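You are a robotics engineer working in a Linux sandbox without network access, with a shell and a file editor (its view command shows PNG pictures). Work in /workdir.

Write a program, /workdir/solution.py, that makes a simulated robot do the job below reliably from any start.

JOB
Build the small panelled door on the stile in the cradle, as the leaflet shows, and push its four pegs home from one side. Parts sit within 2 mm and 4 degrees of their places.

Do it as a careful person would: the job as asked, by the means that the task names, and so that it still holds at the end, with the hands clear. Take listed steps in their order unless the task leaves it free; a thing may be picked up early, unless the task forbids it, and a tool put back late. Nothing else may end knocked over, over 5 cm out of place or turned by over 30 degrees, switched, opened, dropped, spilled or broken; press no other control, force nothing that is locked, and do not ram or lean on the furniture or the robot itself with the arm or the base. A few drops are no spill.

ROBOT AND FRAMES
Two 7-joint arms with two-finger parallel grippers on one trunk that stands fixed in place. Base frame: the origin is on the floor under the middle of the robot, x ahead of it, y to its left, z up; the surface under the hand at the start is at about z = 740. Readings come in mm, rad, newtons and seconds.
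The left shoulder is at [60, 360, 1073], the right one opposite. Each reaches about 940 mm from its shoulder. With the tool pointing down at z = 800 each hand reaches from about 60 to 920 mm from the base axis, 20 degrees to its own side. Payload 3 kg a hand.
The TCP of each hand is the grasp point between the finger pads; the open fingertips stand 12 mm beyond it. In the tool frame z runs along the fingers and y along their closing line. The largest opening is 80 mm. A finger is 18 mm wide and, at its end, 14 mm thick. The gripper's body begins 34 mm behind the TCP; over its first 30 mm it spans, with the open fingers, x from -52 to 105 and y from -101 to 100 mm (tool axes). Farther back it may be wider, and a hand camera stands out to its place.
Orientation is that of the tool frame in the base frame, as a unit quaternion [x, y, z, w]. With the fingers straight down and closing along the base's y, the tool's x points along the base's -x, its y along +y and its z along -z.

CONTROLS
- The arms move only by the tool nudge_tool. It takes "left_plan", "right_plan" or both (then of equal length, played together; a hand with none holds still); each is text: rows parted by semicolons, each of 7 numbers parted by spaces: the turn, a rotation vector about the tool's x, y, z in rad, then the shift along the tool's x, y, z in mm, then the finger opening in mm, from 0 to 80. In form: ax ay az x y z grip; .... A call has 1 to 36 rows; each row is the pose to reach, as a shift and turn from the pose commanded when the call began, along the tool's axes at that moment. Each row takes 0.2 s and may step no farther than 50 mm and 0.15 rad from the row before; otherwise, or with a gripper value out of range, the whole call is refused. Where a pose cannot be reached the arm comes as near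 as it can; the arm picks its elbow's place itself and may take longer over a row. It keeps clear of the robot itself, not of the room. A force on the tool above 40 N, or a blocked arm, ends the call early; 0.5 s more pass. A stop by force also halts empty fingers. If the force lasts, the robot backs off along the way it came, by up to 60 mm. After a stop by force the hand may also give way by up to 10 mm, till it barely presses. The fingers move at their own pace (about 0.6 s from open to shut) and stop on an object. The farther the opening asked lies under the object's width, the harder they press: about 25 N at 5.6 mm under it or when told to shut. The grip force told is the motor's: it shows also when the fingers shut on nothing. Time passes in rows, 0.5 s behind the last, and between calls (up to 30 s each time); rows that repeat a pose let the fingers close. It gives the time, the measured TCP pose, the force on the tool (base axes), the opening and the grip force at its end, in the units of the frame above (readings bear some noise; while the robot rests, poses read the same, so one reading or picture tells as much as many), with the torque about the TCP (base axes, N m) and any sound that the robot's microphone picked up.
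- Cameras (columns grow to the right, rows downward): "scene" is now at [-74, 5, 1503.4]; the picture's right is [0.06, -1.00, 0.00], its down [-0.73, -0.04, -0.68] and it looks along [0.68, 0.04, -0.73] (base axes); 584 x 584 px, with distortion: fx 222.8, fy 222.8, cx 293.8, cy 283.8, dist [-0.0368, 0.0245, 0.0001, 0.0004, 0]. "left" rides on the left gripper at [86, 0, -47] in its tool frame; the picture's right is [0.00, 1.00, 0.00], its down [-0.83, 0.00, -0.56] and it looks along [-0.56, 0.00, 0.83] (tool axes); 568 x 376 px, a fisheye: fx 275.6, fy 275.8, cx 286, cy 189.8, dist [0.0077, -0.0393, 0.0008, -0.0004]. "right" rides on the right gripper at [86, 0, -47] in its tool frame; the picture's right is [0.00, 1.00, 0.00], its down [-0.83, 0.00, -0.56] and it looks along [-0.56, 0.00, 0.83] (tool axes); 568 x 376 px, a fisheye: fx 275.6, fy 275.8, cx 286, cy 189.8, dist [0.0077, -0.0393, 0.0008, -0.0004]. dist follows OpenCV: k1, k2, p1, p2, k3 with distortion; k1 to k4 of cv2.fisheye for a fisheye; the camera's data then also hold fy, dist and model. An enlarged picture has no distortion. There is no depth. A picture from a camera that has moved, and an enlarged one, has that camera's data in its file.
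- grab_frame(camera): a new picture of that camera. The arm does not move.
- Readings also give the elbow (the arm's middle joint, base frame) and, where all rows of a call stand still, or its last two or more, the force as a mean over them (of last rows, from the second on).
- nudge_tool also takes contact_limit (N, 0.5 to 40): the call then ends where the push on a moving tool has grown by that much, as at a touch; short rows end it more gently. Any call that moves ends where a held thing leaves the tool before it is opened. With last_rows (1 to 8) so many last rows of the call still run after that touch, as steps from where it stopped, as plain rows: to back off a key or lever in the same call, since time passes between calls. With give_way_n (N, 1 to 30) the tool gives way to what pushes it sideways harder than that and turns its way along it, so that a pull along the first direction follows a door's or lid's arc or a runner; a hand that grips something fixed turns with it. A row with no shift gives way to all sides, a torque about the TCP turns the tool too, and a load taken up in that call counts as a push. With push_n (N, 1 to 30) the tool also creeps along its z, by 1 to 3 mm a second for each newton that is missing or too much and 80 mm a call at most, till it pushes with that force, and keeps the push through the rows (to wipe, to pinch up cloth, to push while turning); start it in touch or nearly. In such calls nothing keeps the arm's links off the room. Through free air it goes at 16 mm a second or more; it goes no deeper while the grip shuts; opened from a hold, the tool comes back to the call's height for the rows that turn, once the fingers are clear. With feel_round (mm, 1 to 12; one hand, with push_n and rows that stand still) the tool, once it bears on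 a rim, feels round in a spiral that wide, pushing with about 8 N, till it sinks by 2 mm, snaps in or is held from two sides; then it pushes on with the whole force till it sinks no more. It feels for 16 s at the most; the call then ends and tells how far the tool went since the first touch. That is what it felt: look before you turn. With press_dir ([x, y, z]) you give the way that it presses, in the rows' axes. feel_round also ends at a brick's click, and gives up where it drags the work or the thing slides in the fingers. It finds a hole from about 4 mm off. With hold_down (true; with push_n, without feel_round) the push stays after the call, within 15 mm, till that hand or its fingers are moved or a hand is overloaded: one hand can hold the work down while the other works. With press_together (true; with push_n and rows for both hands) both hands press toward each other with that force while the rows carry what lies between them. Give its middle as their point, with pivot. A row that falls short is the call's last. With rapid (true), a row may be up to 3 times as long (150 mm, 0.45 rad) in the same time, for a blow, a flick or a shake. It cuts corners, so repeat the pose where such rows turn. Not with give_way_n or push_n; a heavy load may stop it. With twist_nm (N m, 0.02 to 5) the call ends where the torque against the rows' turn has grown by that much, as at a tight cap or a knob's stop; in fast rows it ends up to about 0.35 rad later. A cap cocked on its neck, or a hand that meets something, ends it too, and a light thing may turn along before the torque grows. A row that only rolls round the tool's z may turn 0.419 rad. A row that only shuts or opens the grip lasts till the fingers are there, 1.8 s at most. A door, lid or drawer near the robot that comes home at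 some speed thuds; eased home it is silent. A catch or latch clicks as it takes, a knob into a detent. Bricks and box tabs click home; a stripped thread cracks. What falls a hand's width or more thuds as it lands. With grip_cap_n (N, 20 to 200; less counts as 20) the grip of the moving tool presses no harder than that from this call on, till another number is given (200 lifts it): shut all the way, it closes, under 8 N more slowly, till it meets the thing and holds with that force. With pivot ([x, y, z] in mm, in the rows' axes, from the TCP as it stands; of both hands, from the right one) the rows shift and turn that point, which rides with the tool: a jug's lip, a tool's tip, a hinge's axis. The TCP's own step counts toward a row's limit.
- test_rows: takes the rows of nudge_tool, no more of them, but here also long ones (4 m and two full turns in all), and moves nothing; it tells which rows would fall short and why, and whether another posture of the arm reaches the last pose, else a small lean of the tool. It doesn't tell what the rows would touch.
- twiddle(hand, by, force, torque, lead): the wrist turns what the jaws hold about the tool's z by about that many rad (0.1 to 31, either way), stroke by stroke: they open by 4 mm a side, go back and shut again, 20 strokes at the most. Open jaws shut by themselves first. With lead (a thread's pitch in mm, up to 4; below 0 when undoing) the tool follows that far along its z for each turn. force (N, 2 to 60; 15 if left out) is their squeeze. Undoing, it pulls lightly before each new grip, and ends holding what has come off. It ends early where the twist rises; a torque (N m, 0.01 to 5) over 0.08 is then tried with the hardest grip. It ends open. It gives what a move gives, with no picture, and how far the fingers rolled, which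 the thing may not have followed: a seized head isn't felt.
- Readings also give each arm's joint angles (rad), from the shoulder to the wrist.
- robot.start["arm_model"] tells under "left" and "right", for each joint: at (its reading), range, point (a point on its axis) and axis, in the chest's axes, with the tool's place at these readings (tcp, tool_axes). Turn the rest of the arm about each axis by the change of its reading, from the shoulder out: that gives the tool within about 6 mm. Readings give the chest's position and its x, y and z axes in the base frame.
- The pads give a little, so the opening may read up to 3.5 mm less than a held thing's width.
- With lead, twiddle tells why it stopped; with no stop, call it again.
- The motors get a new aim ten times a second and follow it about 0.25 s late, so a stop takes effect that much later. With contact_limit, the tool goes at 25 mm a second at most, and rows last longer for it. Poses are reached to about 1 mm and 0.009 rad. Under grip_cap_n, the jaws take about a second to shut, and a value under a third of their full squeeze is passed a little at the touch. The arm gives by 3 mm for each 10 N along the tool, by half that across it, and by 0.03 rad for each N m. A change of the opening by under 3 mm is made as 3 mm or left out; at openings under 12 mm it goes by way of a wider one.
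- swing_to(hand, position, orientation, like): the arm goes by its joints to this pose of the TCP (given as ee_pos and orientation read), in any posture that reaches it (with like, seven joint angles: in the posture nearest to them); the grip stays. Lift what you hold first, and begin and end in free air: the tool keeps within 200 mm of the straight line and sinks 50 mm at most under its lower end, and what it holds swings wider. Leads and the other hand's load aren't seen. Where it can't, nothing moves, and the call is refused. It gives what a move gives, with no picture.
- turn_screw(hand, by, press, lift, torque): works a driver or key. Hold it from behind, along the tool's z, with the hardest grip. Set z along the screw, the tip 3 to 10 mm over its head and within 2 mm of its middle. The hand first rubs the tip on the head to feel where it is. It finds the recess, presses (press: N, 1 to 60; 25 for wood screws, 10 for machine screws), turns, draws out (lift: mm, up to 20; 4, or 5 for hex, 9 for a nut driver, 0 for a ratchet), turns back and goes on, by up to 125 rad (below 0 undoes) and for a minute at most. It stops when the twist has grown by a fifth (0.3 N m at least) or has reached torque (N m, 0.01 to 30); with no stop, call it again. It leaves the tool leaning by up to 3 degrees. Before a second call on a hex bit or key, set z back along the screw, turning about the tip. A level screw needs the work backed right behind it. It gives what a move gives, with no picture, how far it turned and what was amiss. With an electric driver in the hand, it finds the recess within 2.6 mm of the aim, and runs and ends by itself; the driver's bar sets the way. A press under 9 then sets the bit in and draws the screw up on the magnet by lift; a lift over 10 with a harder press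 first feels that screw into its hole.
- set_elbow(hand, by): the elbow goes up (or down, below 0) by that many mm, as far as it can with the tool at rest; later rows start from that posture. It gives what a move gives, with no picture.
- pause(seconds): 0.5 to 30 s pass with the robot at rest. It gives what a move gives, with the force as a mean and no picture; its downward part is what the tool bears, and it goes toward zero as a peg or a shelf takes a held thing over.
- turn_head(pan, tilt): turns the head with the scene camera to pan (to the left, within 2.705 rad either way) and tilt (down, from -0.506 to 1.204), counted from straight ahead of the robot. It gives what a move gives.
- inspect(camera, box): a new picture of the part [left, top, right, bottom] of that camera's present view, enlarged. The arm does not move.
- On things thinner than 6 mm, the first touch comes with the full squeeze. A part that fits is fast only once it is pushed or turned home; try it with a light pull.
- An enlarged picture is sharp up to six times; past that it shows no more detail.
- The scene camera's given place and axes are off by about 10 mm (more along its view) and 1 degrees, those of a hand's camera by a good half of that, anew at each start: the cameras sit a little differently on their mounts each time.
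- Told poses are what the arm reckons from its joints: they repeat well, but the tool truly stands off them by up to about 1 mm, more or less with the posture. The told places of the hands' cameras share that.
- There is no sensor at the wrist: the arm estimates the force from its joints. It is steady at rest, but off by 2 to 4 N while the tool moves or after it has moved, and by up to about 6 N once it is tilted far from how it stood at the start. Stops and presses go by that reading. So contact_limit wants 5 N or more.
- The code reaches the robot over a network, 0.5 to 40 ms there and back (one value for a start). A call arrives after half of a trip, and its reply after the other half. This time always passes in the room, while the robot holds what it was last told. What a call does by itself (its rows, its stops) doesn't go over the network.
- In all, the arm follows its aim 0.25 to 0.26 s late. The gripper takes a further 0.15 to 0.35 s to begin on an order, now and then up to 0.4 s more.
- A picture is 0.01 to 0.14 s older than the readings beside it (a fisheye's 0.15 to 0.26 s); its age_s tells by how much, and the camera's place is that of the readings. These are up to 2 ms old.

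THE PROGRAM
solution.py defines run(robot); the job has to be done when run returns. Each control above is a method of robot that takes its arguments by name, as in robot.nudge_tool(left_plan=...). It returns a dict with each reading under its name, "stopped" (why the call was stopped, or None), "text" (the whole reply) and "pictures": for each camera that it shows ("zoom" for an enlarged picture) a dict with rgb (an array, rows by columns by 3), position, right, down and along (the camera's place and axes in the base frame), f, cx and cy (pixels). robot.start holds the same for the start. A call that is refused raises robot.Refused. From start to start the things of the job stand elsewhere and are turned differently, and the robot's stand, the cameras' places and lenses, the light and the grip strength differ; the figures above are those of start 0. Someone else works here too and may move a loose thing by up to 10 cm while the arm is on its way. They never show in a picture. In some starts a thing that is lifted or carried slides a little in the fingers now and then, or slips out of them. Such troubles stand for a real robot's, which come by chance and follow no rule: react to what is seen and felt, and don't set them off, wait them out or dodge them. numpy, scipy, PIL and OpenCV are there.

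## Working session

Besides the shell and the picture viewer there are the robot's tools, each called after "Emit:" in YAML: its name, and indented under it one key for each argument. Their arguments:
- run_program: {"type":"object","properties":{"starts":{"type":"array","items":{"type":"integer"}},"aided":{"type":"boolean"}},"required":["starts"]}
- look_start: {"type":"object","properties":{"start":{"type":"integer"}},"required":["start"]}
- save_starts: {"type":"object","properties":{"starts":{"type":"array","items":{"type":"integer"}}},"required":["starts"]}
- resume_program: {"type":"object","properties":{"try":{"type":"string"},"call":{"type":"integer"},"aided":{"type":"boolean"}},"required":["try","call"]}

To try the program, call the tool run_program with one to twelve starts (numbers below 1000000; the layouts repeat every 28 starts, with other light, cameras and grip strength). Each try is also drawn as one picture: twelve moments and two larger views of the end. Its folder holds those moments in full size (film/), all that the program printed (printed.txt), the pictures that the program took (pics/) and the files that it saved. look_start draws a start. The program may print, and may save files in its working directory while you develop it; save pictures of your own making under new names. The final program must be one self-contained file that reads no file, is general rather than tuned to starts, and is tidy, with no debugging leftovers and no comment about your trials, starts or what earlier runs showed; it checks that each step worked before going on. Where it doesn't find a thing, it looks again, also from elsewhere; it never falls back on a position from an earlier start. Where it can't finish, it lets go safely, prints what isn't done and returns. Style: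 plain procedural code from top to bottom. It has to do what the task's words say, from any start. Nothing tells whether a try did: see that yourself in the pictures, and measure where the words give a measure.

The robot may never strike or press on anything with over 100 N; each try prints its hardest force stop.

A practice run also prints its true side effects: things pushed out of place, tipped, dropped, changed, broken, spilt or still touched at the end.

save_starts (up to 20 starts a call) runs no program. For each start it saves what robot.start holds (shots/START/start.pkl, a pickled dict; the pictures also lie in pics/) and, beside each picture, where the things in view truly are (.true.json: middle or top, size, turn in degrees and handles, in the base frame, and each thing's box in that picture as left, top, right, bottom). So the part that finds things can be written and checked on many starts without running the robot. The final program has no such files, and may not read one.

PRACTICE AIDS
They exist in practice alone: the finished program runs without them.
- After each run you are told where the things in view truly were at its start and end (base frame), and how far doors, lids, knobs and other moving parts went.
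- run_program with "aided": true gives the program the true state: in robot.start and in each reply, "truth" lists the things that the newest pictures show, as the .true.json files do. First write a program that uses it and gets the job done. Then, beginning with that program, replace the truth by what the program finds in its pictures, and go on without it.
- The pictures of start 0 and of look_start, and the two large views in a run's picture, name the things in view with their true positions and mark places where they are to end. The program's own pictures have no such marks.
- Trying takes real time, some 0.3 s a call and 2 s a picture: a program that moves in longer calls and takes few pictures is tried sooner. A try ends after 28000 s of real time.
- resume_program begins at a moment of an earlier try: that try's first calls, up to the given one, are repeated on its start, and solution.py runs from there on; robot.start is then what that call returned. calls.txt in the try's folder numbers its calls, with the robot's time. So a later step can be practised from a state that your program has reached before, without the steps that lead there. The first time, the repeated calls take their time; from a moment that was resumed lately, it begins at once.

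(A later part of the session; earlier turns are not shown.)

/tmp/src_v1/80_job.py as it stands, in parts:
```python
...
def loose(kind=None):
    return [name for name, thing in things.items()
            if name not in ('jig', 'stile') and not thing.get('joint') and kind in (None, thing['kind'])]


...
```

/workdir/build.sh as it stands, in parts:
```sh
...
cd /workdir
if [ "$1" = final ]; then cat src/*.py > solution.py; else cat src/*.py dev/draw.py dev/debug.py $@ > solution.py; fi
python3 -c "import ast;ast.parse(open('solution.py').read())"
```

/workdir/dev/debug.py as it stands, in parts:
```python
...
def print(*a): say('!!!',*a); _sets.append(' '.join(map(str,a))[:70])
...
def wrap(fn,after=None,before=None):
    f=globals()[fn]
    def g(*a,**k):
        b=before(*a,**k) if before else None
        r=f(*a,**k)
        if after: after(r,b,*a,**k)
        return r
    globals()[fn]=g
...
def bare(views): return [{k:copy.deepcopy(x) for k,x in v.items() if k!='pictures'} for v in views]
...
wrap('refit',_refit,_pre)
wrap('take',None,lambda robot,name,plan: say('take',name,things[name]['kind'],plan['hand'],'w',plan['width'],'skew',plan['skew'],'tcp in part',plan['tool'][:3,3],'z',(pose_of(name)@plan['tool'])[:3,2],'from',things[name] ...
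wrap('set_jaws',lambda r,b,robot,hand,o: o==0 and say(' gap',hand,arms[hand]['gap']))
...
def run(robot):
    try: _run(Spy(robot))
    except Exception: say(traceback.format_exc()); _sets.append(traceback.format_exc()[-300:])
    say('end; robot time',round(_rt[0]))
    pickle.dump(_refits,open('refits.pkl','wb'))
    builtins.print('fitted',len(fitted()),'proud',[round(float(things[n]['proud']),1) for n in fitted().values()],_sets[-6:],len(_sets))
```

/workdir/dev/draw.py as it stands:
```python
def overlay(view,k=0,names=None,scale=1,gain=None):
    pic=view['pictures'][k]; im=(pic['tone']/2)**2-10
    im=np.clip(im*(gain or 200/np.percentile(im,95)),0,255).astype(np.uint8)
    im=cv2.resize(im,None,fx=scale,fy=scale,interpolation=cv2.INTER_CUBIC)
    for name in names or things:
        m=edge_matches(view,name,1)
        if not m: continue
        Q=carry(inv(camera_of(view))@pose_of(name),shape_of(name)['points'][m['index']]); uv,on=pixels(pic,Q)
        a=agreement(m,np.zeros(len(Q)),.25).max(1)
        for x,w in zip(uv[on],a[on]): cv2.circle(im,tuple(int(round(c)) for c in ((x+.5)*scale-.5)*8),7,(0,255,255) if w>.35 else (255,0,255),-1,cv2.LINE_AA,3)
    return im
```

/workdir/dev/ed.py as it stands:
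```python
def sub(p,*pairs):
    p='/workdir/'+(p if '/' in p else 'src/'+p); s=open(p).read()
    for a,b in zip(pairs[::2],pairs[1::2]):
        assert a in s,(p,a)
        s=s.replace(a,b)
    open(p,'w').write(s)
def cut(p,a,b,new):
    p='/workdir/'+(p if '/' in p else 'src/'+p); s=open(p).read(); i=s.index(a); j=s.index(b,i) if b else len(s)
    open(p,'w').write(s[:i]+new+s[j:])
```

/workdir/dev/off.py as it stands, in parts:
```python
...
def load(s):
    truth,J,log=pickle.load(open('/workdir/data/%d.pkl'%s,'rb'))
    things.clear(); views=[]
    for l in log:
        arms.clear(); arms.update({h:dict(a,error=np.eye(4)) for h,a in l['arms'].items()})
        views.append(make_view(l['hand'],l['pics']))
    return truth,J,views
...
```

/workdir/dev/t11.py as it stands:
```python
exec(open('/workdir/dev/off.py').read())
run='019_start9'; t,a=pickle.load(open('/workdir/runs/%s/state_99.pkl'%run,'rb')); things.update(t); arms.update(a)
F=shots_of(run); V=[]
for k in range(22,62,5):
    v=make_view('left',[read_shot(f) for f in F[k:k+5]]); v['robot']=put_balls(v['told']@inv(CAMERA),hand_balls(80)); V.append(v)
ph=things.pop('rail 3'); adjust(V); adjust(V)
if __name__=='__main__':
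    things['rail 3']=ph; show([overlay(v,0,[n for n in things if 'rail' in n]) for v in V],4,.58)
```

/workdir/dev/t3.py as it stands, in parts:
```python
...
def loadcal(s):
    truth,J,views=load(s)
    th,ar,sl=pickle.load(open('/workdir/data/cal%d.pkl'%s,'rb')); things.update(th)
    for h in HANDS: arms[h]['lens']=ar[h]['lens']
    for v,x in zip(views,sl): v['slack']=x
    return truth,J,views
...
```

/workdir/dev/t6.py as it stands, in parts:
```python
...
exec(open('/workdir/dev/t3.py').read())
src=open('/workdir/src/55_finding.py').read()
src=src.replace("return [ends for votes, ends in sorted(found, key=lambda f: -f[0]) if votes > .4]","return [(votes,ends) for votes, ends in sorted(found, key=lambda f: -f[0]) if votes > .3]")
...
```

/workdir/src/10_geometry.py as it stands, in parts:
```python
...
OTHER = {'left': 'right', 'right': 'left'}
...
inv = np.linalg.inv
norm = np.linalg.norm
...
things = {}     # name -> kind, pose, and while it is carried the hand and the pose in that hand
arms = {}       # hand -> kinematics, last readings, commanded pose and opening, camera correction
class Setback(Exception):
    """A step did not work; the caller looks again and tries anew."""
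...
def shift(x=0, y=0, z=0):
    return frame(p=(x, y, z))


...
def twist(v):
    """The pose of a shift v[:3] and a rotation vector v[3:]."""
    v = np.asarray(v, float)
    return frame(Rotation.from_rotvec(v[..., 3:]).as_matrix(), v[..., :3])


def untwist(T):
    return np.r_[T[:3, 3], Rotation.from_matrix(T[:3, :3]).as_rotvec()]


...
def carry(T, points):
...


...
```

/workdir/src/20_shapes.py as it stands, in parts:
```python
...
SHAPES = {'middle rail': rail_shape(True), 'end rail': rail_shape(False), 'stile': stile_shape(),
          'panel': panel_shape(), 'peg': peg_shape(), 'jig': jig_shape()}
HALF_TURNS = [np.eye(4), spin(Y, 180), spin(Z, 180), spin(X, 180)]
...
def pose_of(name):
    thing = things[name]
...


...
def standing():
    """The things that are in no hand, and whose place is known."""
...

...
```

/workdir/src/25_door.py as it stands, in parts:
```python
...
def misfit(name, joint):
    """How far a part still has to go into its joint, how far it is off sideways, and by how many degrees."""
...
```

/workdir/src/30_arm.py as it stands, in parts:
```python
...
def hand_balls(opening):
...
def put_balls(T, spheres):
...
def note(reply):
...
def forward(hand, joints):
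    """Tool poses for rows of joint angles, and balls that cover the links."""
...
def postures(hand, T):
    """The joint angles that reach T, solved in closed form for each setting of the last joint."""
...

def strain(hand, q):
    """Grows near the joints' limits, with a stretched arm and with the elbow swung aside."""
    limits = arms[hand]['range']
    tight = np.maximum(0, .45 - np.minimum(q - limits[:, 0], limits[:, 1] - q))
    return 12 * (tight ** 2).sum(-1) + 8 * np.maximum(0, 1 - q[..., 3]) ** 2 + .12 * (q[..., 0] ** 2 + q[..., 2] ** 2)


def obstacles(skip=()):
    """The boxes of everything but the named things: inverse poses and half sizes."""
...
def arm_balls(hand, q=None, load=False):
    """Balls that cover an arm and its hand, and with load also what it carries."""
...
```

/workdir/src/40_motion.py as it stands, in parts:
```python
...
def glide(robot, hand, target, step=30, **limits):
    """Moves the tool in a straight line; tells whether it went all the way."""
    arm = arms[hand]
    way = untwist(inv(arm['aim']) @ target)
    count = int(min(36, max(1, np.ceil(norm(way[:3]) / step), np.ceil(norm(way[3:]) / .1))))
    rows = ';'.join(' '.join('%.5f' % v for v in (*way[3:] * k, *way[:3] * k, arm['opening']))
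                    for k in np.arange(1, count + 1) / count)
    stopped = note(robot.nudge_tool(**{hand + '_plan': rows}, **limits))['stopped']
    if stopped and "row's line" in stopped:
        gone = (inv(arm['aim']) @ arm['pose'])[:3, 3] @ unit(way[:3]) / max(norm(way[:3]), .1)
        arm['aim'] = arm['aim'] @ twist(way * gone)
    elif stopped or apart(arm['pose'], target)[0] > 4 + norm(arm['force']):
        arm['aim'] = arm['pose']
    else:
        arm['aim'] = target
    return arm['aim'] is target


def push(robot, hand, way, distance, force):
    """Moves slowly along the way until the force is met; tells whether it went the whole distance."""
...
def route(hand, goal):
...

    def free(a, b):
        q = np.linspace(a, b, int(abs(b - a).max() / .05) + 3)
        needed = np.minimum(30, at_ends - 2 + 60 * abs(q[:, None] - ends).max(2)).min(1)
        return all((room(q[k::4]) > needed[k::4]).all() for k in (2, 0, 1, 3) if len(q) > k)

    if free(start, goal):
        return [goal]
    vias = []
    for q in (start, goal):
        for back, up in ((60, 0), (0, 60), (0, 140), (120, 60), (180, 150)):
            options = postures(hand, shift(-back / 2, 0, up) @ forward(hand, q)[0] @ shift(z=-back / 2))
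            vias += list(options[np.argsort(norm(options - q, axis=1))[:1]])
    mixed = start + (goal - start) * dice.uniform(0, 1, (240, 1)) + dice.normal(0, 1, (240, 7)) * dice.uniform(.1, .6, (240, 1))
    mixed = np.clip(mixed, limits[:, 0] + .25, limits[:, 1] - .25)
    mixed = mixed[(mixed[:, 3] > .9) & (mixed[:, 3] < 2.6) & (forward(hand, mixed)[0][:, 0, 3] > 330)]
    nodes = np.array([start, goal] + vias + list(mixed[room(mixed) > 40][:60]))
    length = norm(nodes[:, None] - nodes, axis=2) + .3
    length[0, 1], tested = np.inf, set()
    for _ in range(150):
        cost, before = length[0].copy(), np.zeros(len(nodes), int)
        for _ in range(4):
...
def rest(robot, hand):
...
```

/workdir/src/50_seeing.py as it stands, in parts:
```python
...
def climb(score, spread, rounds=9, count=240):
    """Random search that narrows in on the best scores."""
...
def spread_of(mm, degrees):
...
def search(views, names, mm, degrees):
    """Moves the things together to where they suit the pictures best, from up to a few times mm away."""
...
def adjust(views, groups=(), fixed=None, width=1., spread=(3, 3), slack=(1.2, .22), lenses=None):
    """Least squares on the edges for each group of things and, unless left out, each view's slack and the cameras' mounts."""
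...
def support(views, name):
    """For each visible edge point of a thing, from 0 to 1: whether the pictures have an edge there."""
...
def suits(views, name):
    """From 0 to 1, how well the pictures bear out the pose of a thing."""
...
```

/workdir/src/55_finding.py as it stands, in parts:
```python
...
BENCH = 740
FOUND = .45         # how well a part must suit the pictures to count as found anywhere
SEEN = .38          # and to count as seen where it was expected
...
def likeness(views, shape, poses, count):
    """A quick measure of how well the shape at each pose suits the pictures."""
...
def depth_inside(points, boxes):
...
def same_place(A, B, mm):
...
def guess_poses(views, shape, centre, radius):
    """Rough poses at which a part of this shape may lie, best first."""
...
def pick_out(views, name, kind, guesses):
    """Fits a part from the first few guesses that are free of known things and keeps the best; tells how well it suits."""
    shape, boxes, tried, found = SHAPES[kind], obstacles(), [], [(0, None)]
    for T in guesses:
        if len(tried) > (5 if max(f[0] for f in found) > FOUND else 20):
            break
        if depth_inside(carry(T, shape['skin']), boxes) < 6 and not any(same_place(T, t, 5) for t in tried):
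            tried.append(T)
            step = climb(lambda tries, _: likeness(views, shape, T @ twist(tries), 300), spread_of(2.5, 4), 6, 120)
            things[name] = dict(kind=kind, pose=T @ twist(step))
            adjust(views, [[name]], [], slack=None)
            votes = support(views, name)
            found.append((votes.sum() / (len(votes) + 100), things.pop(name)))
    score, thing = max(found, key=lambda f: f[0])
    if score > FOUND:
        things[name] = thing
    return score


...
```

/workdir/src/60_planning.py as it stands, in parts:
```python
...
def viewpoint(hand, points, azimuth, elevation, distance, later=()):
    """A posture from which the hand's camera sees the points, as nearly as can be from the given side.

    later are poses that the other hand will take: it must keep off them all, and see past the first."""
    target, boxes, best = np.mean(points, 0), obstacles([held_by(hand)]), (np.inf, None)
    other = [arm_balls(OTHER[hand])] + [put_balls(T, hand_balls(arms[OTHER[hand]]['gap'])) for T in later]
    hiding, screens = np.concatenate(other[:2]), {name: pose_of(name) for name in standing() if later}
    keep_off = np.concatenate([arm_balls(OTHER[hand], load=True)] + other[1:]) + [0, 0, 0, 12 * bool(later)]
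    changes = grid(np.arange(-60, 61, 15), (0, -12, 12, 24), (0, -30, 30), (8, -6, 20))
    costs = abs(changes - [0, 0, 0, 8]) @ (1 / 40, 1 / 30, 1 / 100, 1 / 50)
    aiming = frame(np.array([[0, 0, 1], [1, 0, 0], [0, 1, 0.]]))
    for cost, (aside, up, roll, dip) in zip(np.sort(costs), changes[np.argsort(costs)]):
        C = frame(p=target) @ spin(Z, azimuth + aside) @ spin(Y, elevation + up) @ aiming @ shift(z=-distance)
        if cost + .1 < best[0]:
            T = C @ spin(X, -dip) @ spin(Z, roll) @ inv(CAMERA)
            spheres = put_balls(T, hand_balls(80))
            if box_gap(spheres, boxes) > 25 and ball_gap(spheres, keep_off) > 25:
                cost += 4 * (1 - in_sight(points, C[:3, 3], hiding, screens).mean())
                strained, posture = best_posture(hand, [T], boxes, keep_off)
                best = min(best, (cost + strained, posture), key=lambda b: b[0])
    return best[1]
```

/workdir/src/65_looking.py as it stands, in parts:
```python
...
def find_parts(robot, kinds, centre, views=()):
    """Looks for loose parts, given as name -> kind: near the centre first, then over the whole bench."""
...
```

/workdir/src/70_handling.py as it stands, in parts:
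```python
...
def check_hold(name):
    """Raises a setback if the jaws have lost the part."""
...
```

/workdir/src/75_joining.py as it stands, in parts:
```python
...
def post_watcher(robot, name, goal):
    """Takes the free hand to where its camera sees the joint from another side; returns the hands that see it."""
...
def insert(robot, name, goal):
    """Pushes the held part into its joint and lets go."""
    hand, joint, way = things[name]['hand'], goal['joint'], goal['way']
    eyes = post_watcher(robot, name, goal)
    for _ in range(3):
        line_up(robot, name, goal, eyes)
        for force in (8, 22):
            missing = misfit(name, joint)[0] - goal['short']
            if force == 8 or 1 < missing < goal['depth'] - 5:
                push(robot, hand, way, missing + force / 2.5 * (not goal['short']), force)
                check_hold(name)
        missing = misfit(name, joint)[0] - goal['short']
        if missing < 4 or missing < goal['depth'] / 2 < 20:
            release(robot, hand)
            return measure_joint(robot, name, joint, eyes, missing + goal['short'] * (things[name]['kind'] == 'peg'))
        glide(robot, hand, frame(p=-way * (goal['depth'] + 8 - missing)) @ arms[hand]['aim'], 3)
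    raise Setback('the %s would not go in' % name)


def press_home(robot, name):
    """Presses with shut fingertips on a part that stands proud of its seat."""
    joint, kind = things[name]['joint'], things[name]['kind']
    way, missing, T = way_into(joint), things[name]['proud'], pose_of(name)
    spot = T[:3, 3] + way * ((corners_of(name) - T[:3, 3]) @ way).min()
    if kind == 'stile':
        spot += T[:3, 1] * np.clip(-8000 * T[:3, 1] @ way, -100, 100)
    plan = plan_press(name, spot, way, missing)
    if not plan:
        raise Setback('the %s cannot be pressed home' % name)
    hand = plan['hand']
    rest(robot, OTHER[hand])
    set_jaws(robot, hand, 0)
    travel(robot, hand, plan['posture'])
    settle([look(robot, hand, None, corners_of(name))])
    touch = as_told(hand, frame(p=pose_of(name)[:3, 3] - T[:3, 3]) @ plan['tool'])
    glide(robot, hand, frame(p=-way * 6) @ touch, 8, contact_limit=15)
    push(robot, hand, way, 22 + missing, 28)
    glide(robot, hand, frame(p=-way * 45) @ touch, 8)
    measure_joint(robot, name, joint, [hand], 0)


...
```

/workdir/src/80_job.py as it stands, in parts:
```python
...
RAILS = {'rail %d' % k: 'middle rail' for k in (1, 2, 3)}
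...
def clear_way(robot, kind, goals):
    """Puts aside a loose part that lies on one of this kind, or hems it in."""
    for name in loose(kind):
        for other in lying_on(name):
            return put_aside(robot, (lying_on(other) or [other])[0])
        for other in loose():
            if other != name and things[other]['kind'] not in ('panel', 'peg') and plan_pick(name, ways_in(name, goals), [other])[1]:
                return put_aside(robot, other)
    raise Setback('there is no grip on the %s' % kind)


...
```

```bash
cd /workdir; cat > /tmp/a.py <<'E'
__name__='x'; exec(open('/workdir/dev/t11.py').read())
true=pickle.load(open('/workdir/runs/017_start9/state_99.pkl','rb'))[0]['rail 3']['pose']
shape=SHAPES['middle rail']; c=carry(pose_of('jig'),(-10,330,20)); name='rail 3'; kind='middle rail'
def d(T): return np.round(min((untwist(inv(true)@T@S)*[1,1,1,57,57,57] for S in HALF_TURNS),key=norm),1)
for views in (V[:4],V[4:]):
    things[name]=dict(kind=kind,pose=true); print('true',suits(views,name)); things.pop(name)
    G=[T for T in guess_poses(views,shape,c,330) if norm(T[:3,3]-true[:3,3])<30]
    for T in G[:4]:
        step = climb(lambda tries, _: likeness(views, shape, T @ twist(tries), 300), spread_of(2.5, 4), 6, 120)
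        dep=depth_inside(carry(T, shape['skin']), obstacles())
        things[name] = dict(kind=kind, pose=T @ twist(step)); a=d(pose_of(name))
        adjust(views, [[name]], [], slack=None); s1=suits(views,name); b=d(pose_of(name))
        search(views,[name],3,4); search(views,[name],1.5,2); adjust(views, [[name]], [], slack=None)
        print('%.1f'%dep,d(T),a,b,'%.2f'%s1,d(pose_of(name)),'%.2f'%suits(views,name)); things.pop(name)
E
python3 /tmp/a.py
```

```text
true 0.7010788775229007
7.2 [-3.6 -0.4  1.3  0.8 -0.1  5.6] [-0.1  0.4  0.3 -0.3 -0.6  2.7] [-0.1  0.  -0.  -0.  -0.  -0.5] 0.70 [-0.1  0.1 -0.  -0.  -0.  -0.1] 0.70
5.2 [-1.6  0.5  9.8  1.  -2.   5.6] [ 0.5  0.6  0.8  0.1 -1.6  3.5] [-0.1  0.  -0.   0.  -0.  -0.5] 0.70 [-0.1  0.1 -0.  -0.  -0.  -0.1] 0.70
3.6 [ -5.   -1.5   4.   -1.9   3.2 -18.3] [-2.4 -0.5  0.2 -0.2  1.1 -6.3] [-1.2 -0.4  0.1 -0.2  0.4 -3.5] 0.47 [-0.1  0.1 -0.  -0.  -0.  -0.1] 0.70
3.9 [ -8.2  -3.2   2.   -0.3  -0.1 -18.2] [ -1.7  -0.3   0.2   0.3  -0.4 -10.1] [-1.4 -0.2 -0.2  0.2 -0.4 -8.4] 0.37 [-0.1  0.1 -0.  -0.  -0.  -0.1] 0.70
true 0.7443686871780333
6.9 [-4.5 -1.3  0.   0.6 -1.2  5.6] [-0.3  0.3  0.2 -0.7  0.3  1.3] [-0.1  0.  -0.1 -0.1  0.1 -0.1] 0.76 [-0.1  0.1 -0.1 -0.1  0.1 -0. ] 0.76
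2.8 [ -7.2  -2.4   1.8  -2.4   3.2 -18.3] [ -4.2  -1.5   0.4   1.7  -1.7 -13.2] [ -3.   -0.7  -0.3   0.8  -0.9 -11.7] 0.43 [-0.1  0.1 -0.1 -0.   0.1 -0. ] 0.76
2.4 [ -8.2  -3.5   4.   -0.5  -0.1 -18.2] [ -4.7  -2.2   0.5   1.7  -2.3 -14.3] [ -3.3  -1.   -0.3   1.1  -1.4 -11.9] 0.42 [ -3.2  -0.9  -0.2   0.1  -0.2 -11.6] 0.43
4.1 [-5.6 -3.4  0.2 -0.9  0.   5.6] [-0.3  0.2  0.1 -1.1  0.5  2.1] [-0.1  0.  -0.1 -0.1  0.1 -0.2] 0.75 [-0.1  0.1 -0.1 -0.1  0.1 -0. ] 0.76
```

```bash
cd /workdir; cat > /tmp/e.py <<'E'
exec(open('/workdir/dev/ed.py').read())
cut('55_finding.py',"        if depth_inside(carry(T, shape['skin']), boxes) < 6","    score, thing = max(found",'''        if depth_inside(carry(T, shape['skin']), boxes) < 11 and not any(same_place(T, t, 5) for t in tried):
            tried.append(T)
            step = climb(lambda tries, _: likeness(views, shape, T @ twist(tries), 300), spread_of(2.5, 4), 6, 120)
            things[name] = dict(kind=kind, pose=T @ twist(step))
            search(views, [name], 3, 4)
            search(views, [name], 1.5, 2)
            adjust(views, [[name]], [], slack=None)
            votes, free = support(views, name), depth_inside(carry(pose_of(name), shape['skin']), boxes) < 6
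            found.append((free * votes.sum() / (len(votes) + 100), things.pop(name)))
''')
sub('55_finding.py','FOUND = .45 ','FOUND = .51 ')
sub('60_planning.py',"""    other = [arm_balls(OTHER[hand])] + [put_balls(T, hand_balls(arms[OTHER[hand]]['gap'])) for T in later]
    hiding, screens = np.concatenate(other[:2]), {name: pose_of(name) for name in standing() if later}
    keep_off = np.concatenate([arm_balls(OTHER[hand], load=True)] + other[1:]) + [0, 0, 0, 12 * bool(later)]
""","""    other = [arm_balls(OTHER[hand], q) for q in [None] + [q for T in later for q in nearest_posture(OTHER[hand], T)]]
    hiding, screens = np.concatenate(other[:2]), {name: pose_of(name) for name in standing() if later}
    keep_off = np.concatenate([arm_balls(OTHER[hand], load=True)] + other[1:])
""")
sub('30_arm.py','def strain(','''def nearest_posture(hand, T, like=None):
    """The joint angles for T that are most like the given or the present ones, in a list that is empty out of reach."""
    options = postures(hand, T)
    return list(options[np.argsort(norm(options - (arms[hand]['joints'] if like is None else like), axis=1))[:1]])


def strain(''')
sub('40_motion.py',"""    vias = []
    for q in (start, goal):
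        for back, up in ((60, 0), (0, 60), (0, 140), (120, 60), (180, 150)):
            options = postures(hand, shift(-back / 2, 0, up) @ forward(hand, q)[0] @ shift(z=-back / 2))
            vias += list(options[np.argsort(norm(options - q, axis=1))[:1]])
""","""    vias = []
    for q in (start, goal):
        for back, up in ((60, 0), (0, 60), (0, 140), (120, 60), (180, 150)):
            vias += nearest_posture(hand, shift(-back / 2, 0, up) @ forward(hand, q)[0] @ shift(z=-back / 2), q)
""","""    stopped = note(robot.nudge_tool(**{hand + '_plan': rows}, **limits))['stopped']
""","""    reply = note(robot.nudge_tool(**{hand + '_plan': rows}, **limits))
    stopped, arm['hindered'] = reply['stopped'], 'meet the other arm' in reply['text']
""")
sub('75_joining.py',"""        for force in (8, 22):
            missing = misfit(name, joint)[0] - goal['short']
            if force == 8 or 1 < missing < goal['depth'] - 5:
                push(robot, hand, way, missing + force / 2.5 * (not goal['short']), force)
                check_hold(name)
""","""        for force in (8, 22):
            missing = misfit(name, joint)[0] - goal['short']
            if force == 8 or 1 < missing < goal['depth'] - 5:
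                push(robot, hand, way, missing + min(force / 2.5, OVERRUN[way[2] > -.5]) * (not goal['short']), force)
                check_hold(name)
            if arms[hand]['hindered']:
                rest(robot, OTHER[hand])
                eyes = [hand]
""".replace("min(force / 2.5, OVERRUN[way[2] > -.5])","(1.5 if level else force / 2.5)"),
"    eyes = post_watcher(robot, name, goal)\n","    eyes, level = post_watcher(robot, name, goal), things[name]['kind'] == 'peg'\n",
"missing + goal['short'] * (things[name]['kind'] == 'peg'))","missing + goal['short'] * level)",
"    push(robot, hand, way, 22 + missing, 28)\n","    push(robot, hand, way, missing + (9 if kind == 'peg' else 22), 28)\n")
sub('80_job.py',"    raise Setback('there is no grip on the %s' % kind)","    things[loose(kind)[0]]['lost'] = kind != 'peg'\n    raise Setback('there is no grip on the %s' % kind)")
sub('dev/debug.py',"wrap('take'","""_finds=[]
def _pf(views,shape,centre,radius): _finds.append(dict(things=copy.deepcopy(things),arms=copy.deepcopy(arms),views=bare(views),centre=centre,kind=[k for k in SHAPES if SHAPES[k] is shape][0]))
wrap('guess_poses',None,_pf)
wrap('take'""","    pickle.dump(_refits,","    pickle.dump(_finds,open('finds.pkl','wb')); pickle.dump(_refits,")
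E
python3 /tmp/e.py; cat > dev/t12.py <<'E'
__name__='x'; exec(open('/workdir/dev/t3.py').read())
_po=pick_out; sc=[]
def pick_out(*a): r=_po(*a); sc.append(r); return r
def survey(*a): raise Setback('again')
for s in map(int,sys.argv[1:]):
    truth,J,views=loadcal(s); t=time.time(); sc.clear()
    try: find_parts(None,RAILS,carry(J,(-10,330,20)),views[2:6])
    except Setback as e: print(e)
    R=[x for x in truth if 'rail' in x['name']]; out=[]
    for n in RAILS:
        if n in things:
            x=min(R,key=lambda x:norm(x['centre']-pose_of(n)[:3,3])); out.append('%.1f%s'%(norm(x['centre']-pose_of(n)[:3,3]),'' if x['name']==things[n]['kind'] else ' KIND'))
    print(s,np.array(sc),out,'%.0fs'%(time.time()-t),flush=True)
E
(python3 dev/t12.py 0 1 2 3 4 5 6 > /tmp/o1 & python3 dev/t12.py 7 8 9 10 11 12 13 > /tmp/o2; wait); cat /tmp/o1 /tmp/o2; python3 dev/t10.py 017_start6
```

```text
0 [0.73 0.66 0.74] ['0.7', '1.4', '1.1'] 28s
1 [0.76 0.7  0.7 ] ['0.8', '0.5', '0.3'] 23s
2 [0.75 0.73 0.66] ['0.4', '0.6', '0.5'] 24s
3 [0.79 0.73 0.69] ['0.8', '0.9', '0.8'] 21s
4 [0.69 0.64 0.63] ['0.4', '0.6', '0.7'] 20s
5 [0.78 0.74 0.72] ['0.8', '1.0', '1.4'] 24s
6 [0.74 0.74 0.73] ['0.5', '0.7', '0.6'] 23s
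7 [0.7  0.66 0.69] ['1.1', '0.2', '0.4'] 26s
8 [0.74 0.71 0.72] ['0.2', '0.8', '0.8'] 28s
again
9 [0.68 0.67 0.32] ['0.9 KIND', '0.5 KIND'] 30s
10 [0.7  0.68 0.62] ['0.9', '0.7', '0.8'] 25s
11 [0.69 0.65 0.65] ['0.4', '0.5', '0.8'] 24s
12 [0.75 0.71 0.69] ['1.1', '1.1', '0.8'] 25s
13 [0.68 0.66 0.73] ['0.4', '0.7', '0.7'] 15s
017_start6 middle rail left az 85 el 24 d 263 vis 0.86 0.4s
017_start6 left end rail left az 70 el 24 d 259 vis 0.83 0.7s
017_start6 right end rail right az -70 el 12 d 263 vis 0.59 0.3s
017_start6 right panel right az -49 el -0 d 256 vis 0.90 0.2s
017_start6 left panel right az -19 el -0 d 258 vis 0.92 0.1s
017_start6 top stile right az -18 el 13 d 263 vis 0.97 0.1s
017_start6 lower left peg right az -89 el 28 d 199 vis 0.75 0.0s
017_start6 lower right peg right az -73 el 16 d 266 vis 0.78 0.2s
017_start6 upper left peg right az -103 el 28 d 272 vis 0.78 0.3s
017_start6 upper right peg right az -73 el 28 d 266 vis 0.67 0.3s
```

```bash
cd /workdir && wc -l src/*.py && cat src/55_finding.py && cat dev/t12.py
```

```text
   86 src/10_geometry.py
  173 src/20_shapes.py
   43 src/25_door.py
  174 src/30_arm.py
  129 src/40_motion.py
  205 src/50_seeing.py
  191 src/55_finding.py
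  219 src/60_planning.py
  162 src/65_looking.py
  157 src/70_handling.py
  128 src/75_joining.py
  116 src/80_job.py
 1783 total
# ---------------------------------------------------------------- finding the jig and loose parts

BENCH = 740
FOUND = .51         # how well a part must suit the pictures to count as found anywhere
SEEN = .38          # and to count as seen where it was expected
ON_THE_JIG = {'stile': ('stile', shift(z=56)), 'top stile': ('stile', shift(-118, 10, 32) @ UPSIDE_DOWN),
              'near panel': ('panel', shift(30, -290, 71.5)), 'far panel': ('panel', shift(105, -290, 71.5)),
              **{'peg %d' % (k + 1): ('peg', shift(-70.5, -235 - 40 * k, 52) @ spin(Y, -3)) for k in range(4)}}


def find_board(views):
    """The rough pose of the green board, or None."""
    xs, ys = np.arange(300, 1300, 4.), np.arange(-1000, 1000, 4.)
    points = grid(xs, ys, [BENCH + 12])
    green, count = np.zeros(len(points)), np.zeros(len(points))
    for view in views:
        C, picture = camera_of(view), view['pictures'][0]
        uv, on = pixels(picture, carry(inv(C), points))
        on[on] = in_sight(points[on], C[:3, 3], view['robot'], {})
        r, g, _ = picture['tone'][tuple(np.int32(uv[on] + .5).T[::-1])].T
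        green[on] += np.clip((g - r) / (g + r), -.04, .04)
        count += on
    green = np.float32(green / np.maximum(count, 1)).reshape(len(xs), len(ys))
    around = grid(np.arange(-320, 321, 4.), np.arange(-500, 501, 4.), [0])
    best, board = .015, None
    for R in turn(Z, np.radians(np.arange(-20, 21))):
        outside = (abs(around @ R)[:, :2] - (170, 430)).max(1).reshape(161, 251)
        rim = np.float32(-np.sign(outside) * (abs(outside) < 24))
        scores = cv2.matchTemplate(green, rim * 2 / abs(rim).sum(), cv2.TM_CCORR)
        if scores.max() > best:
            i, j = np.unravel_index(scores.argmax(), scores.shape)
            best, board = scores.max(), frame(R, (xs[i] + 320, ys[j] + 500, BENCH))
    return board


def place_view(view, mm, degrees):
    """Sets the view's slack so that it suits the things, from far off."""
    C = camera_of(view)
    about = C @ shift(z=min(500, (C[2, 3] - BENCH - 20) / max(-C[2, 2], .3)))
    step = best_twist(gather([view], standing(), 2.5 * mm, [about]), spread_of(mm, degrees))
    view['slack'] = untwist(twist(view['slack']) @ inv(C) @ about @ inv(twist(step)) @ inv(about) @ C)


def calibrate(views):
    """Finds how the cameras sit on their mounts and where the jig stands; tells whether all views agree."""
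    for mm in (14, 5, 9, 3):
        for view in views:
            view['slack'] = np.zeros(6)
            place_view(view, mm, 1)
            place_view(view, mm / 3, .7)
            adjust([view], width=1.5, slack=(30, 3))
        scores = np.array([support([view], 'jig').mean() for view in views])
        good = [view for view, score in zip(views, scores) if score > .72 * scores.max()]
        for width in (1.5, 1.5, 1):
            adjust(good, [list(things)], width=width, spread=((15, 15, .5), (.03, .03, 2)), slack=(.5, .13), lenses=(6, .6))
        if mm < 10 and min(support([view], 'jig').mean() for view in views) > .5:
            return True
    return False


def edge_map(picture):
    """Edge strength by direction, in 12 steps of the half circle, spread over a few pixels."""
    if 'edges' not in picture:
        gx, gy = (cv2.Sobel(picture['tone'], -1, *order) / 4 for order in ((1, 0), (0, 1)))
        a, b = (cv2.GaussianBlur(m.sum(2), (0, 0), .8) for m in (gx * gx - gy * gy, 2 * gx * gy))
        slope, angle = np.hypot(a, b) ** .5, np.arctan2(b, a) / 2
        rows, columns = np.float32(np.indices(slope.shape))
        beside = [cv2.remap(slope, columns + k * np.cos(angle), rows + k * np.sin(angle), cv2.INTER_LINEAR) for k in (-1, 1)]
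        ridge = (slope >= np.maximum(*beside)) * slope ** 2 / (slope ** 2 + (1.5 * picture['grain']) ** 2)
        layers = [ridge * np.clip(1.7 - 1.2 * abs((angle * 12 / np.pi - k + 6) % 12 - 6), 0, 1) for k in range(12)]
        picture['edges'] = np.uint8([np.minimum(255, 960 * cv2.GaussianBlur(np.float32(m), (0, 0), 1.5)) for m in layers])
    return picture['edges']


def edge_votes(view, points, ways):
    """How strong an edge the view's first picture has at each point along its way, and whether it shows the point."""
    picture, to_camera = view['pictures'][0], np.float32(inv(camera_of(view)))
    Q = np.float32(points) @ to_camera[:3, :3].T + to_camera[:3, 3]
    D = np.float32(ways) @ to_camera[:3, :3].T
    uv, on = pixels(picture, Q)
    uv = np.int32(uv + .5) * on[..., None]
    angle = np.arctan2(Q[..., 2] * D[..., 0] - Q[..., 0] * D[..., 2], Q[..., 1] * D[..., 2] - Q[..., 2] * D[..., 1])
    return edge_map(picture)[np.int32(np.rint(angle * 12 / np.pi)) % 12, uv[..., 1], uv[..., 0]] * on / np.float32(255), on


def straight_edges(views, centre, radius, shortest):
    """Pairs of points: straight edges above the bench that several views agree on, best first."""
    heights = BENCH + grid(*[np.arange(0, 100, 2.)] * 2)
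    found = []
    for view in views:
        C, picture = camera_of(view), view['pictures'][0]
        grey = np.uint8(cv2.normalize(picture['tone'][..., 0], None, 0, 255, cv2.NORM_MINMAX))
        lines = cv2.createLineSegmentDetector(cv2.LSD_REFINE_STD, .8, .6, 1.2).detect(grey)[0]
        for line in () if lines is None else lines.reshape(-1, 2, 2):
            rays = np.c_[(line - picture['centre']) / picture['f'], [1, 1]] @ C[:3, :3].T
            ends = C[:3, 3] + rays * ((heights - C[2, 3]) / np.minimum(rays[:, 2], -.01))[..., None]
            length = norm(ends[:, 1] - ends[:, 0], axis=1)
            ends = ends[(length > shortest) & (length > 1.6 * np.ptp(heights, axis=1))
                        & (norm(ends.mean(1)[:, :2] - centre[:2], axis=1) < radius)]
            if len(ends):
                ways = ends[:, 1:] - ends[:, :1]
                points = ends[:, :1] + ways * np.linspace(0, 1, 9)[:, None]
                votes = np.mean([edge_votes(other, points, ways)[0].mean(1) for other in views if other is not view], 0)
                a, b = ends[votes.argmax()]
                found.append((votes.max() * min(norm(b - a), 80) ** .5 * min(a[2] + b[2] - 2 * BENCH, 28), np.array([a, b])))
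    return [ends for _, ends in sorted(found, key=lambda f: -f[0])]


def likeness(views, shape, poses, count):
    """A quick measure of how well the shape at each pose suits the pictures."""
    some = np.random.default_rng(0).permutation(len(shape['points']))[:count]
    points, ways = carry(poses, shape['points'][some]), shape['ways'][some] @ flip(poses[:, :3, :3])
    total, number = 0, 0
    for view in views:
        eye = rotate(flip(poses[:, :3, :3]), camera_of(view)[:3, 3] - poses[:, :3, 3])
        shown = FACING[id(shape)][:, some][(eye @ AROUND.T).argmax(1)]
        total = total + (edge_votes(view, points, ways)[0] * shown).sum(1)
        number = number + shown.sum(1)
    return total / np.maximum(number, 1) - (carry(poses, shape['corners'])[..., 2].min(1) < BENCH - 4)


AROUND = unit(np.random.default_rng(0).normal(size=(160, 3)))
FACING = {id(shape): np.array([facing(shape, 400 * way) for way in AROUND]) for kind, shape in SHAPES.items() if kind != 'jig'}


def poses_along(ends, shape):
    """Poses of a shape that lay one of the long edges of its main block on the given edge."""
    half, way = shape['boxes'][0, 1], unit(ends[1] - ends[0])
    side = unit(np.cross(Z, way))
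    axes = np.roll(np.eye(3), half.argmax() + 1, axis=1)
    play = max(0, half.max() - norm(ends[1] - ends[0]) / 2) + 3
    rolls = frame(np.c_[side, np.cross(way, side), way], ends.mean(0)) @ spin(Z, np.arange(0, 360, 12))
    corners = frame(p=grid([(axes @ half)[0]], (axes @ half)[1] * np.array([-1, 1]), np.arange(-play, play + 1, 3.5)))
    return (rolls[:, None] @ corners @ frame(axes)).reshape(-1, 4, 4)


def depth_inside(points, boxes):
    return -box_gap(np.concatenate([points, 0 * points[..., :1]], -1), boxes)


def same_place(A, B, mm):
    return min(norm(carry(A @ S, 20 * np.eye(3)) - carry(B, 20 * np.eye(3)), axis=1).max() for S in HALF_TURNS) < mm


def guess_poses(views, shape, centre, radius):
    """Rough poses at which a part of this shape may lie, best first."""
    boxes, tried, found = obstacles(), [], []
    for ends in straight_edges(views, centre, radius, .4 * shape['boxes'][0, 1].max()):
        known = depth_inside(ends[:, None], boxes).min() > -2.5
        if known or len(tried) > 60 or any(norm(np.cross(ends - a, unit(b - a)), axis=1).max() < 1.5 for a, b in tried):
            continue
        tried.append(ends)
        poses = poses_along(ends, shape)
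        poses = poses[np.argsort(-likeness(views, shape, poses, 90))[:30]]
        scores = likeness(views, shape, poses, 500) - (depth_inside(carry(poses, shape['skin'][::3]), boxes) > 4)
        found.append((scores.max(), poses[scores.argmax()]))
    return [T for score, T in sorted(found, key=lambda f: -f[0]) if score > .15]


def pick_out(views, name, kind, guesses):
    """Fits a part from the first few guesses that are free of known things and keeps the best; tells how well it suits."""
    shape, boxes, tried, found = SHAPES[kind], obstacles(), [], [(0, None)]
    for T in guesses:
        if len(tried) > (5 if max(f[0] for f in found) > FOUND else 20):
            break
        if depth_inside(carry(T, shape['skin']), boxes) < 11 and not any(same_place(T, t, 5) for t in tried):
            tried.append(T)
            step = climb(lambda tries, _: likeness(views, shape, T @ twist(tries), 300), spread_of(2.5, 4), 6, 120)
            things[name] = dict(kind=kind, pose=T @ twist(step))
            search(views, [name], 3, 4)
            search(views, [name], 1.5, 2)
            adjust(views, [[name]], [], slack=None)
            votes, free = support(views, name), depth_inside(carry(pose_of(name), shape['skin']), boxes) < 6
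            found.append((free * votes.sum() / (len(votes) + 100), things.pop(name)))
    score, thing = max(found, key=lambda f: f[0])
    if score > FOUND:
        things[name] = thing
    return score


def rail_evidence(views, name):
    """Votes for a middle rail, for an end rail, and for an end rail with its groove the other way."""
    thing, votes = things[name], []
    for kind, S in (('middle rail', np.eye(4)), ('end rail', np.eye(4)), ('end rail', spin(Z, 180))):
        key = 'grip' if thing.get('hand') else 'pose'
        things[name] = {**thing, 'kind': kind, key: thing[key] @ S}
        votes.append((support(views, name) - .45).sum())
    things[name] = thing
    return np.array(votes)


__name__='x'; exec(open('/workdir/dev/t3.py').read())
_po=pick_out; sc=[]
def pick_out(*a): r=_po(*a); sc.append(r); return r
def survey(*a): raise Setback('again')
for s in map(int,sys.argv[1:]):
    truth,J,views=loadcal(s); t=time.time(); sc.clear()
    try: find_parts(None,RAILS,carry(J,(-10,330,20)),views[2:6])
    except Setback as e: print(e)
    R=[x for x in truth if 'rail' in x['name']]; out=[]
    for n in RAILS:
        if n in things:
            x=min(R,key=lambda x:norm(x['centre']-pose_of(n)[:3,3])); out.append('%.1f%s'%(norm(x['centre']-pose_of(n)[:3,3]),'' if x['name']==things[n]['kind'] else ' KIND'))
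    print(s,np.array(sc),out,'%.0fs'%(time.time()-t),flush=True)
```

```bash
cd /workdir && cat src/65_looking.py && cat build.sh && ls
```

```text
# ---------------------------------------------------------------- looking

def look(robot, hand, *subjects):
    """A wide picture from where the hand stands, or one round the first set of points, and one round each further set."""
    note(robot.pause(seconds=.5))
    shots = []
    for points in subjects:
        low, high = np.array([98, 0]), np.array([474, 376])
        if points is not None:
            Q = carry(inv(arms[hand]['pose'] @ CAMERA @ arms[hand]['lens']), points)
            uv = np.clip((286, 190) + 276 * unit(Q[:, :2]) * np.arctan2(norm(Q[:, :2], axis=1), Q[:, 2])[:, None], low, high)
            half = np.clip(np.ptp(uv, axis=0).max() / 2 + 8, 48, 150)
            middle = np.clip((uv.min(0) + uv.max(0)) / 2, low + half, high - half)
            low, high = middle - half, middle + half
        shots.append(robot.inspect(camera=hand, box=[int(v) for v in (*low, *high)])['pictures']['zoom'])
    return make_view(hand, shots)


def corners_of(name):
    return carry(pose_of(name), shape_of(name)['corners'])


def patch(centre, radius):
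    return centre + grid((-radius, radius), (-radius, radius), [0])


def survey(robot, hand, centre, radius, sides):
    """Views of a round area from several sides, each an azimuth and an elevation."""
    views = []
    rest(robot, OTHER[hand])
    for azimuth, elevation in sides:
        posture = viewpoint(hand, patch(centre, radius / 2), azimuth, elevation, 190 + radius)
        if posture is not None:
            travel(robot, hand, posture)
            views.append(look(robot, hand, patch(centre, radius), *(patch(p, radius * .4) for p in patch(centre, radius * .4))))
    return views


def find_jig(robot):
    """Finds the jig with the parts that stand on it, and calibrates the cameras. Returns the left hand's views."""
    for hand in HANDS:
        rest(robot, hand)
    for pan in (0, 20, -20):
        views = []
        for hand in HANDS:
            if pan:
                glide(robot, hand, forward(hand, resting_posture(hand))[0] @ spin(Z, pan) @ spin(Y, 15))
            views.append(look(robot, hand, None))
        board = find_board(views)
        if board is not None:
            things['jig'] = dict(kind='jig', pose=board)
            things.update({name: dict(kind=kind, pose=board @ T) for name, (kind, T) in ON_THE_JIG.items()})
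            views = survey(robot, 'right', carry(board, (-20, -230, 40)), 150, ((0, 35), (-55, 55), (70, 55), (0, 80)))
            left = survey(robot, 'left', carry(board, (-10, 330, 20)), 210, ((0, 68), (60, 55), (-45, 50), (-95, 60)))
            if calibrate(views + left):
                return left
    raise Setback('the jig was not found')


def weigh_rails(views, names):
    """Adds what the views tell of holes and grooves, then makes one rail the middle one and turns the grooves right."""
    rails = [name for name in things if 'rail' in name]
    for name in names:
        things[name]['votes'] = things[name].get('votes', 0) + rail_evidence(views, name)
    middle = max(rails, key=lambda name: things[name]['votes'][0] - things[name]['votes'][1:].max())
    for name in rails:
        thing = things[name]
        if not thing.get('joint'):
            thing['kind'] = 'middle rail' if name == middle else 'end rail'
            if thing['kind'] == 'end rail' and thing['votes'][2] > thing['votes'][1]:
                set_pose(name, pose_of(name) @ spin(Z, 180))
                thing['votes'] = thing['votes'][[0, 2, 1]]


def find_parts(robot, kinds, centre, views=()):
    """Looks for loose parts, given as name -> kind: near the centre first, then over the whole bench."""
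    areas = [centre] + list(carry(pose_of('jig'), grid((-60, -260), (330, 0, -330), [20])))
    for area in areas[:1] + sorted(areas[1:], key=lambda p: norm(p - centre)):
        if not views:
            views = survey(robot, 'left' if area[1] > 0 else 'right', area, 210, ((0, 68), (60, 55), (-60, 55), (0, 45)))
            adjust(views)
        guesses = {}
        for name, kind in kinds.items():
            if name not in things:
                guesses[kind] = guesses.get(kind) or guess_poses(views, SHAPES[kind], area, 330)
                if pick_out(views, name, kind, guesses[kind]) > FOUND and 'rail' in name:
                    things[name]['votes'] = rail_evidence(views, name)
        if all(name in things for name in kinds):
            adjust(views, [[name] for name in kinds])
            return weigh_rails(views, [])
        views = ()
    raise Setback('not found: ' + ', '.join(name for name in kinds if name not in things))


def view_suits(view):
    votes = np.concatenate([support([view], name) for name in standing()])
    return votes.sum() / (len(votes) + 150)


def settle(views):
    """Places each view by the things it shows, follows the jig, which stands loose, and measures how the door's parts lean."""
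    jig, door = pose_of('jig'), ['stile'] + list(fitted().values())
    set_pose('stile', jig @ ON_THE_JIG['stile'][1])
    for joint in [joint for joint in JOINTS if joint in fitted()]:
        set_pose(fitted()[joint], frame(p=-way_into(joint) * things[fitted()[joint]]['proud']) @ seat_of(joint))
    for view in views:
        found = []
        for mm in (0, 2.5, 7):
            if max(found, default=[0])[0] < (.62 if mm < 5 else .42):
                view['slack'] = np.zeros(6)
                if mm:
                    place_view(view, mm, .25)
                adjust([view], width=1.2, slack=(1.2 + mm / 2, .22))
                found.append((view_suits(view) - mm / 80, list(view['slack'])))
        view['slack'] = np.array(max(found)[1])
    riders = [name for name in standing() if abs(carry(inv(jig), pose_of(name)[:3, 3])[:2] / (170, 430)).max() < 1]
    adjust(views, [riders], spread=((.6, .6, .1), (.005, .005, .06)))
    adjust(views, [[name] for name in door], width=.7, spread=(.3, .3))
    for view in views:
        mount = CAMERA @ arms[view['hand']]['lens']
        arms[view['hand']]['error'] = mount @ twist(view['slack']) @ inv(mount)


def slides(name):
    """Poses to which a held part may have slid between the pads, as changes in its own frame."""
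    pads = inv(things[name]['grip']) @ shift(z=3)
    reach = min(1, shape_of(name)['radius'] / 60)
    steps = grid(np.arange(-15, 16, 1.5) * reach, [0], np.arange(-9, 22, 1.5) * reach, np.arange(-30, 31, 1.5))
    return pads @ frame(turn(Y, np.radians(steps[:, 3])), steps[:, :3]) @ inv(pads)


def refit(views, name, changes=None, mm=2, degrees=2):
    """Measures a part anew where it is thought to be, or after the likeliest of the changes; tells how well it then suits."""
    settle(views)
    shape, starts, found = shape_of(name), [pose_of(name)], []
    if changes is not None:
        others = pose_of(name) @ changes
        others = others[np.argsort(-likeness(views, shape, others, 100))[:200]]
        for T in others[np.argsort(-likeness(views, shape, others, 600))[:40]]:
            if len(starts) < 4 and min(largest_gap(name, T, start) for start in starts) > 3:
                starts.append(T)
    for T in starts:
        set_pose(name, T)
        search(views, [name], mm, degrees)
        for width in (1, .6):
            adjust(views, [[name]], [], width, (mm * .7, degrees * .7), slack=None)
        found.append((suits(views, name) - (.05 if found else 0), pose_of(name)))
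    score, T = max(found, key=lambda f: f[0])
    set_pose(name, T if score > SEEN else starts[0])
    return score


def largest_gap(name, A, B):
    """How far the farthest corner of a part moves from one pose to the other."""
    return norm(carry(A, shape_of(name)['corners']) - carry(B, shape_of(name)['corners']), axis=1).max()


def as_told(hand, T):
    """The pose that the arm must be told for its tool to stand at T."""
    return T @ inv(arms[hand]['error'])


#!/bin/bash
cd /workdir
if [ "$1" = final ]; then cat src/*.py > solution.py; else cat src/*.py dev/draw.py dev/debug.py $@ > solution.py; fi
python3 -c "import ast;ast.parse(open('solution.py').read())"
build.sh
data
dev
pics
runs
shots
solution.py
src
start0
```

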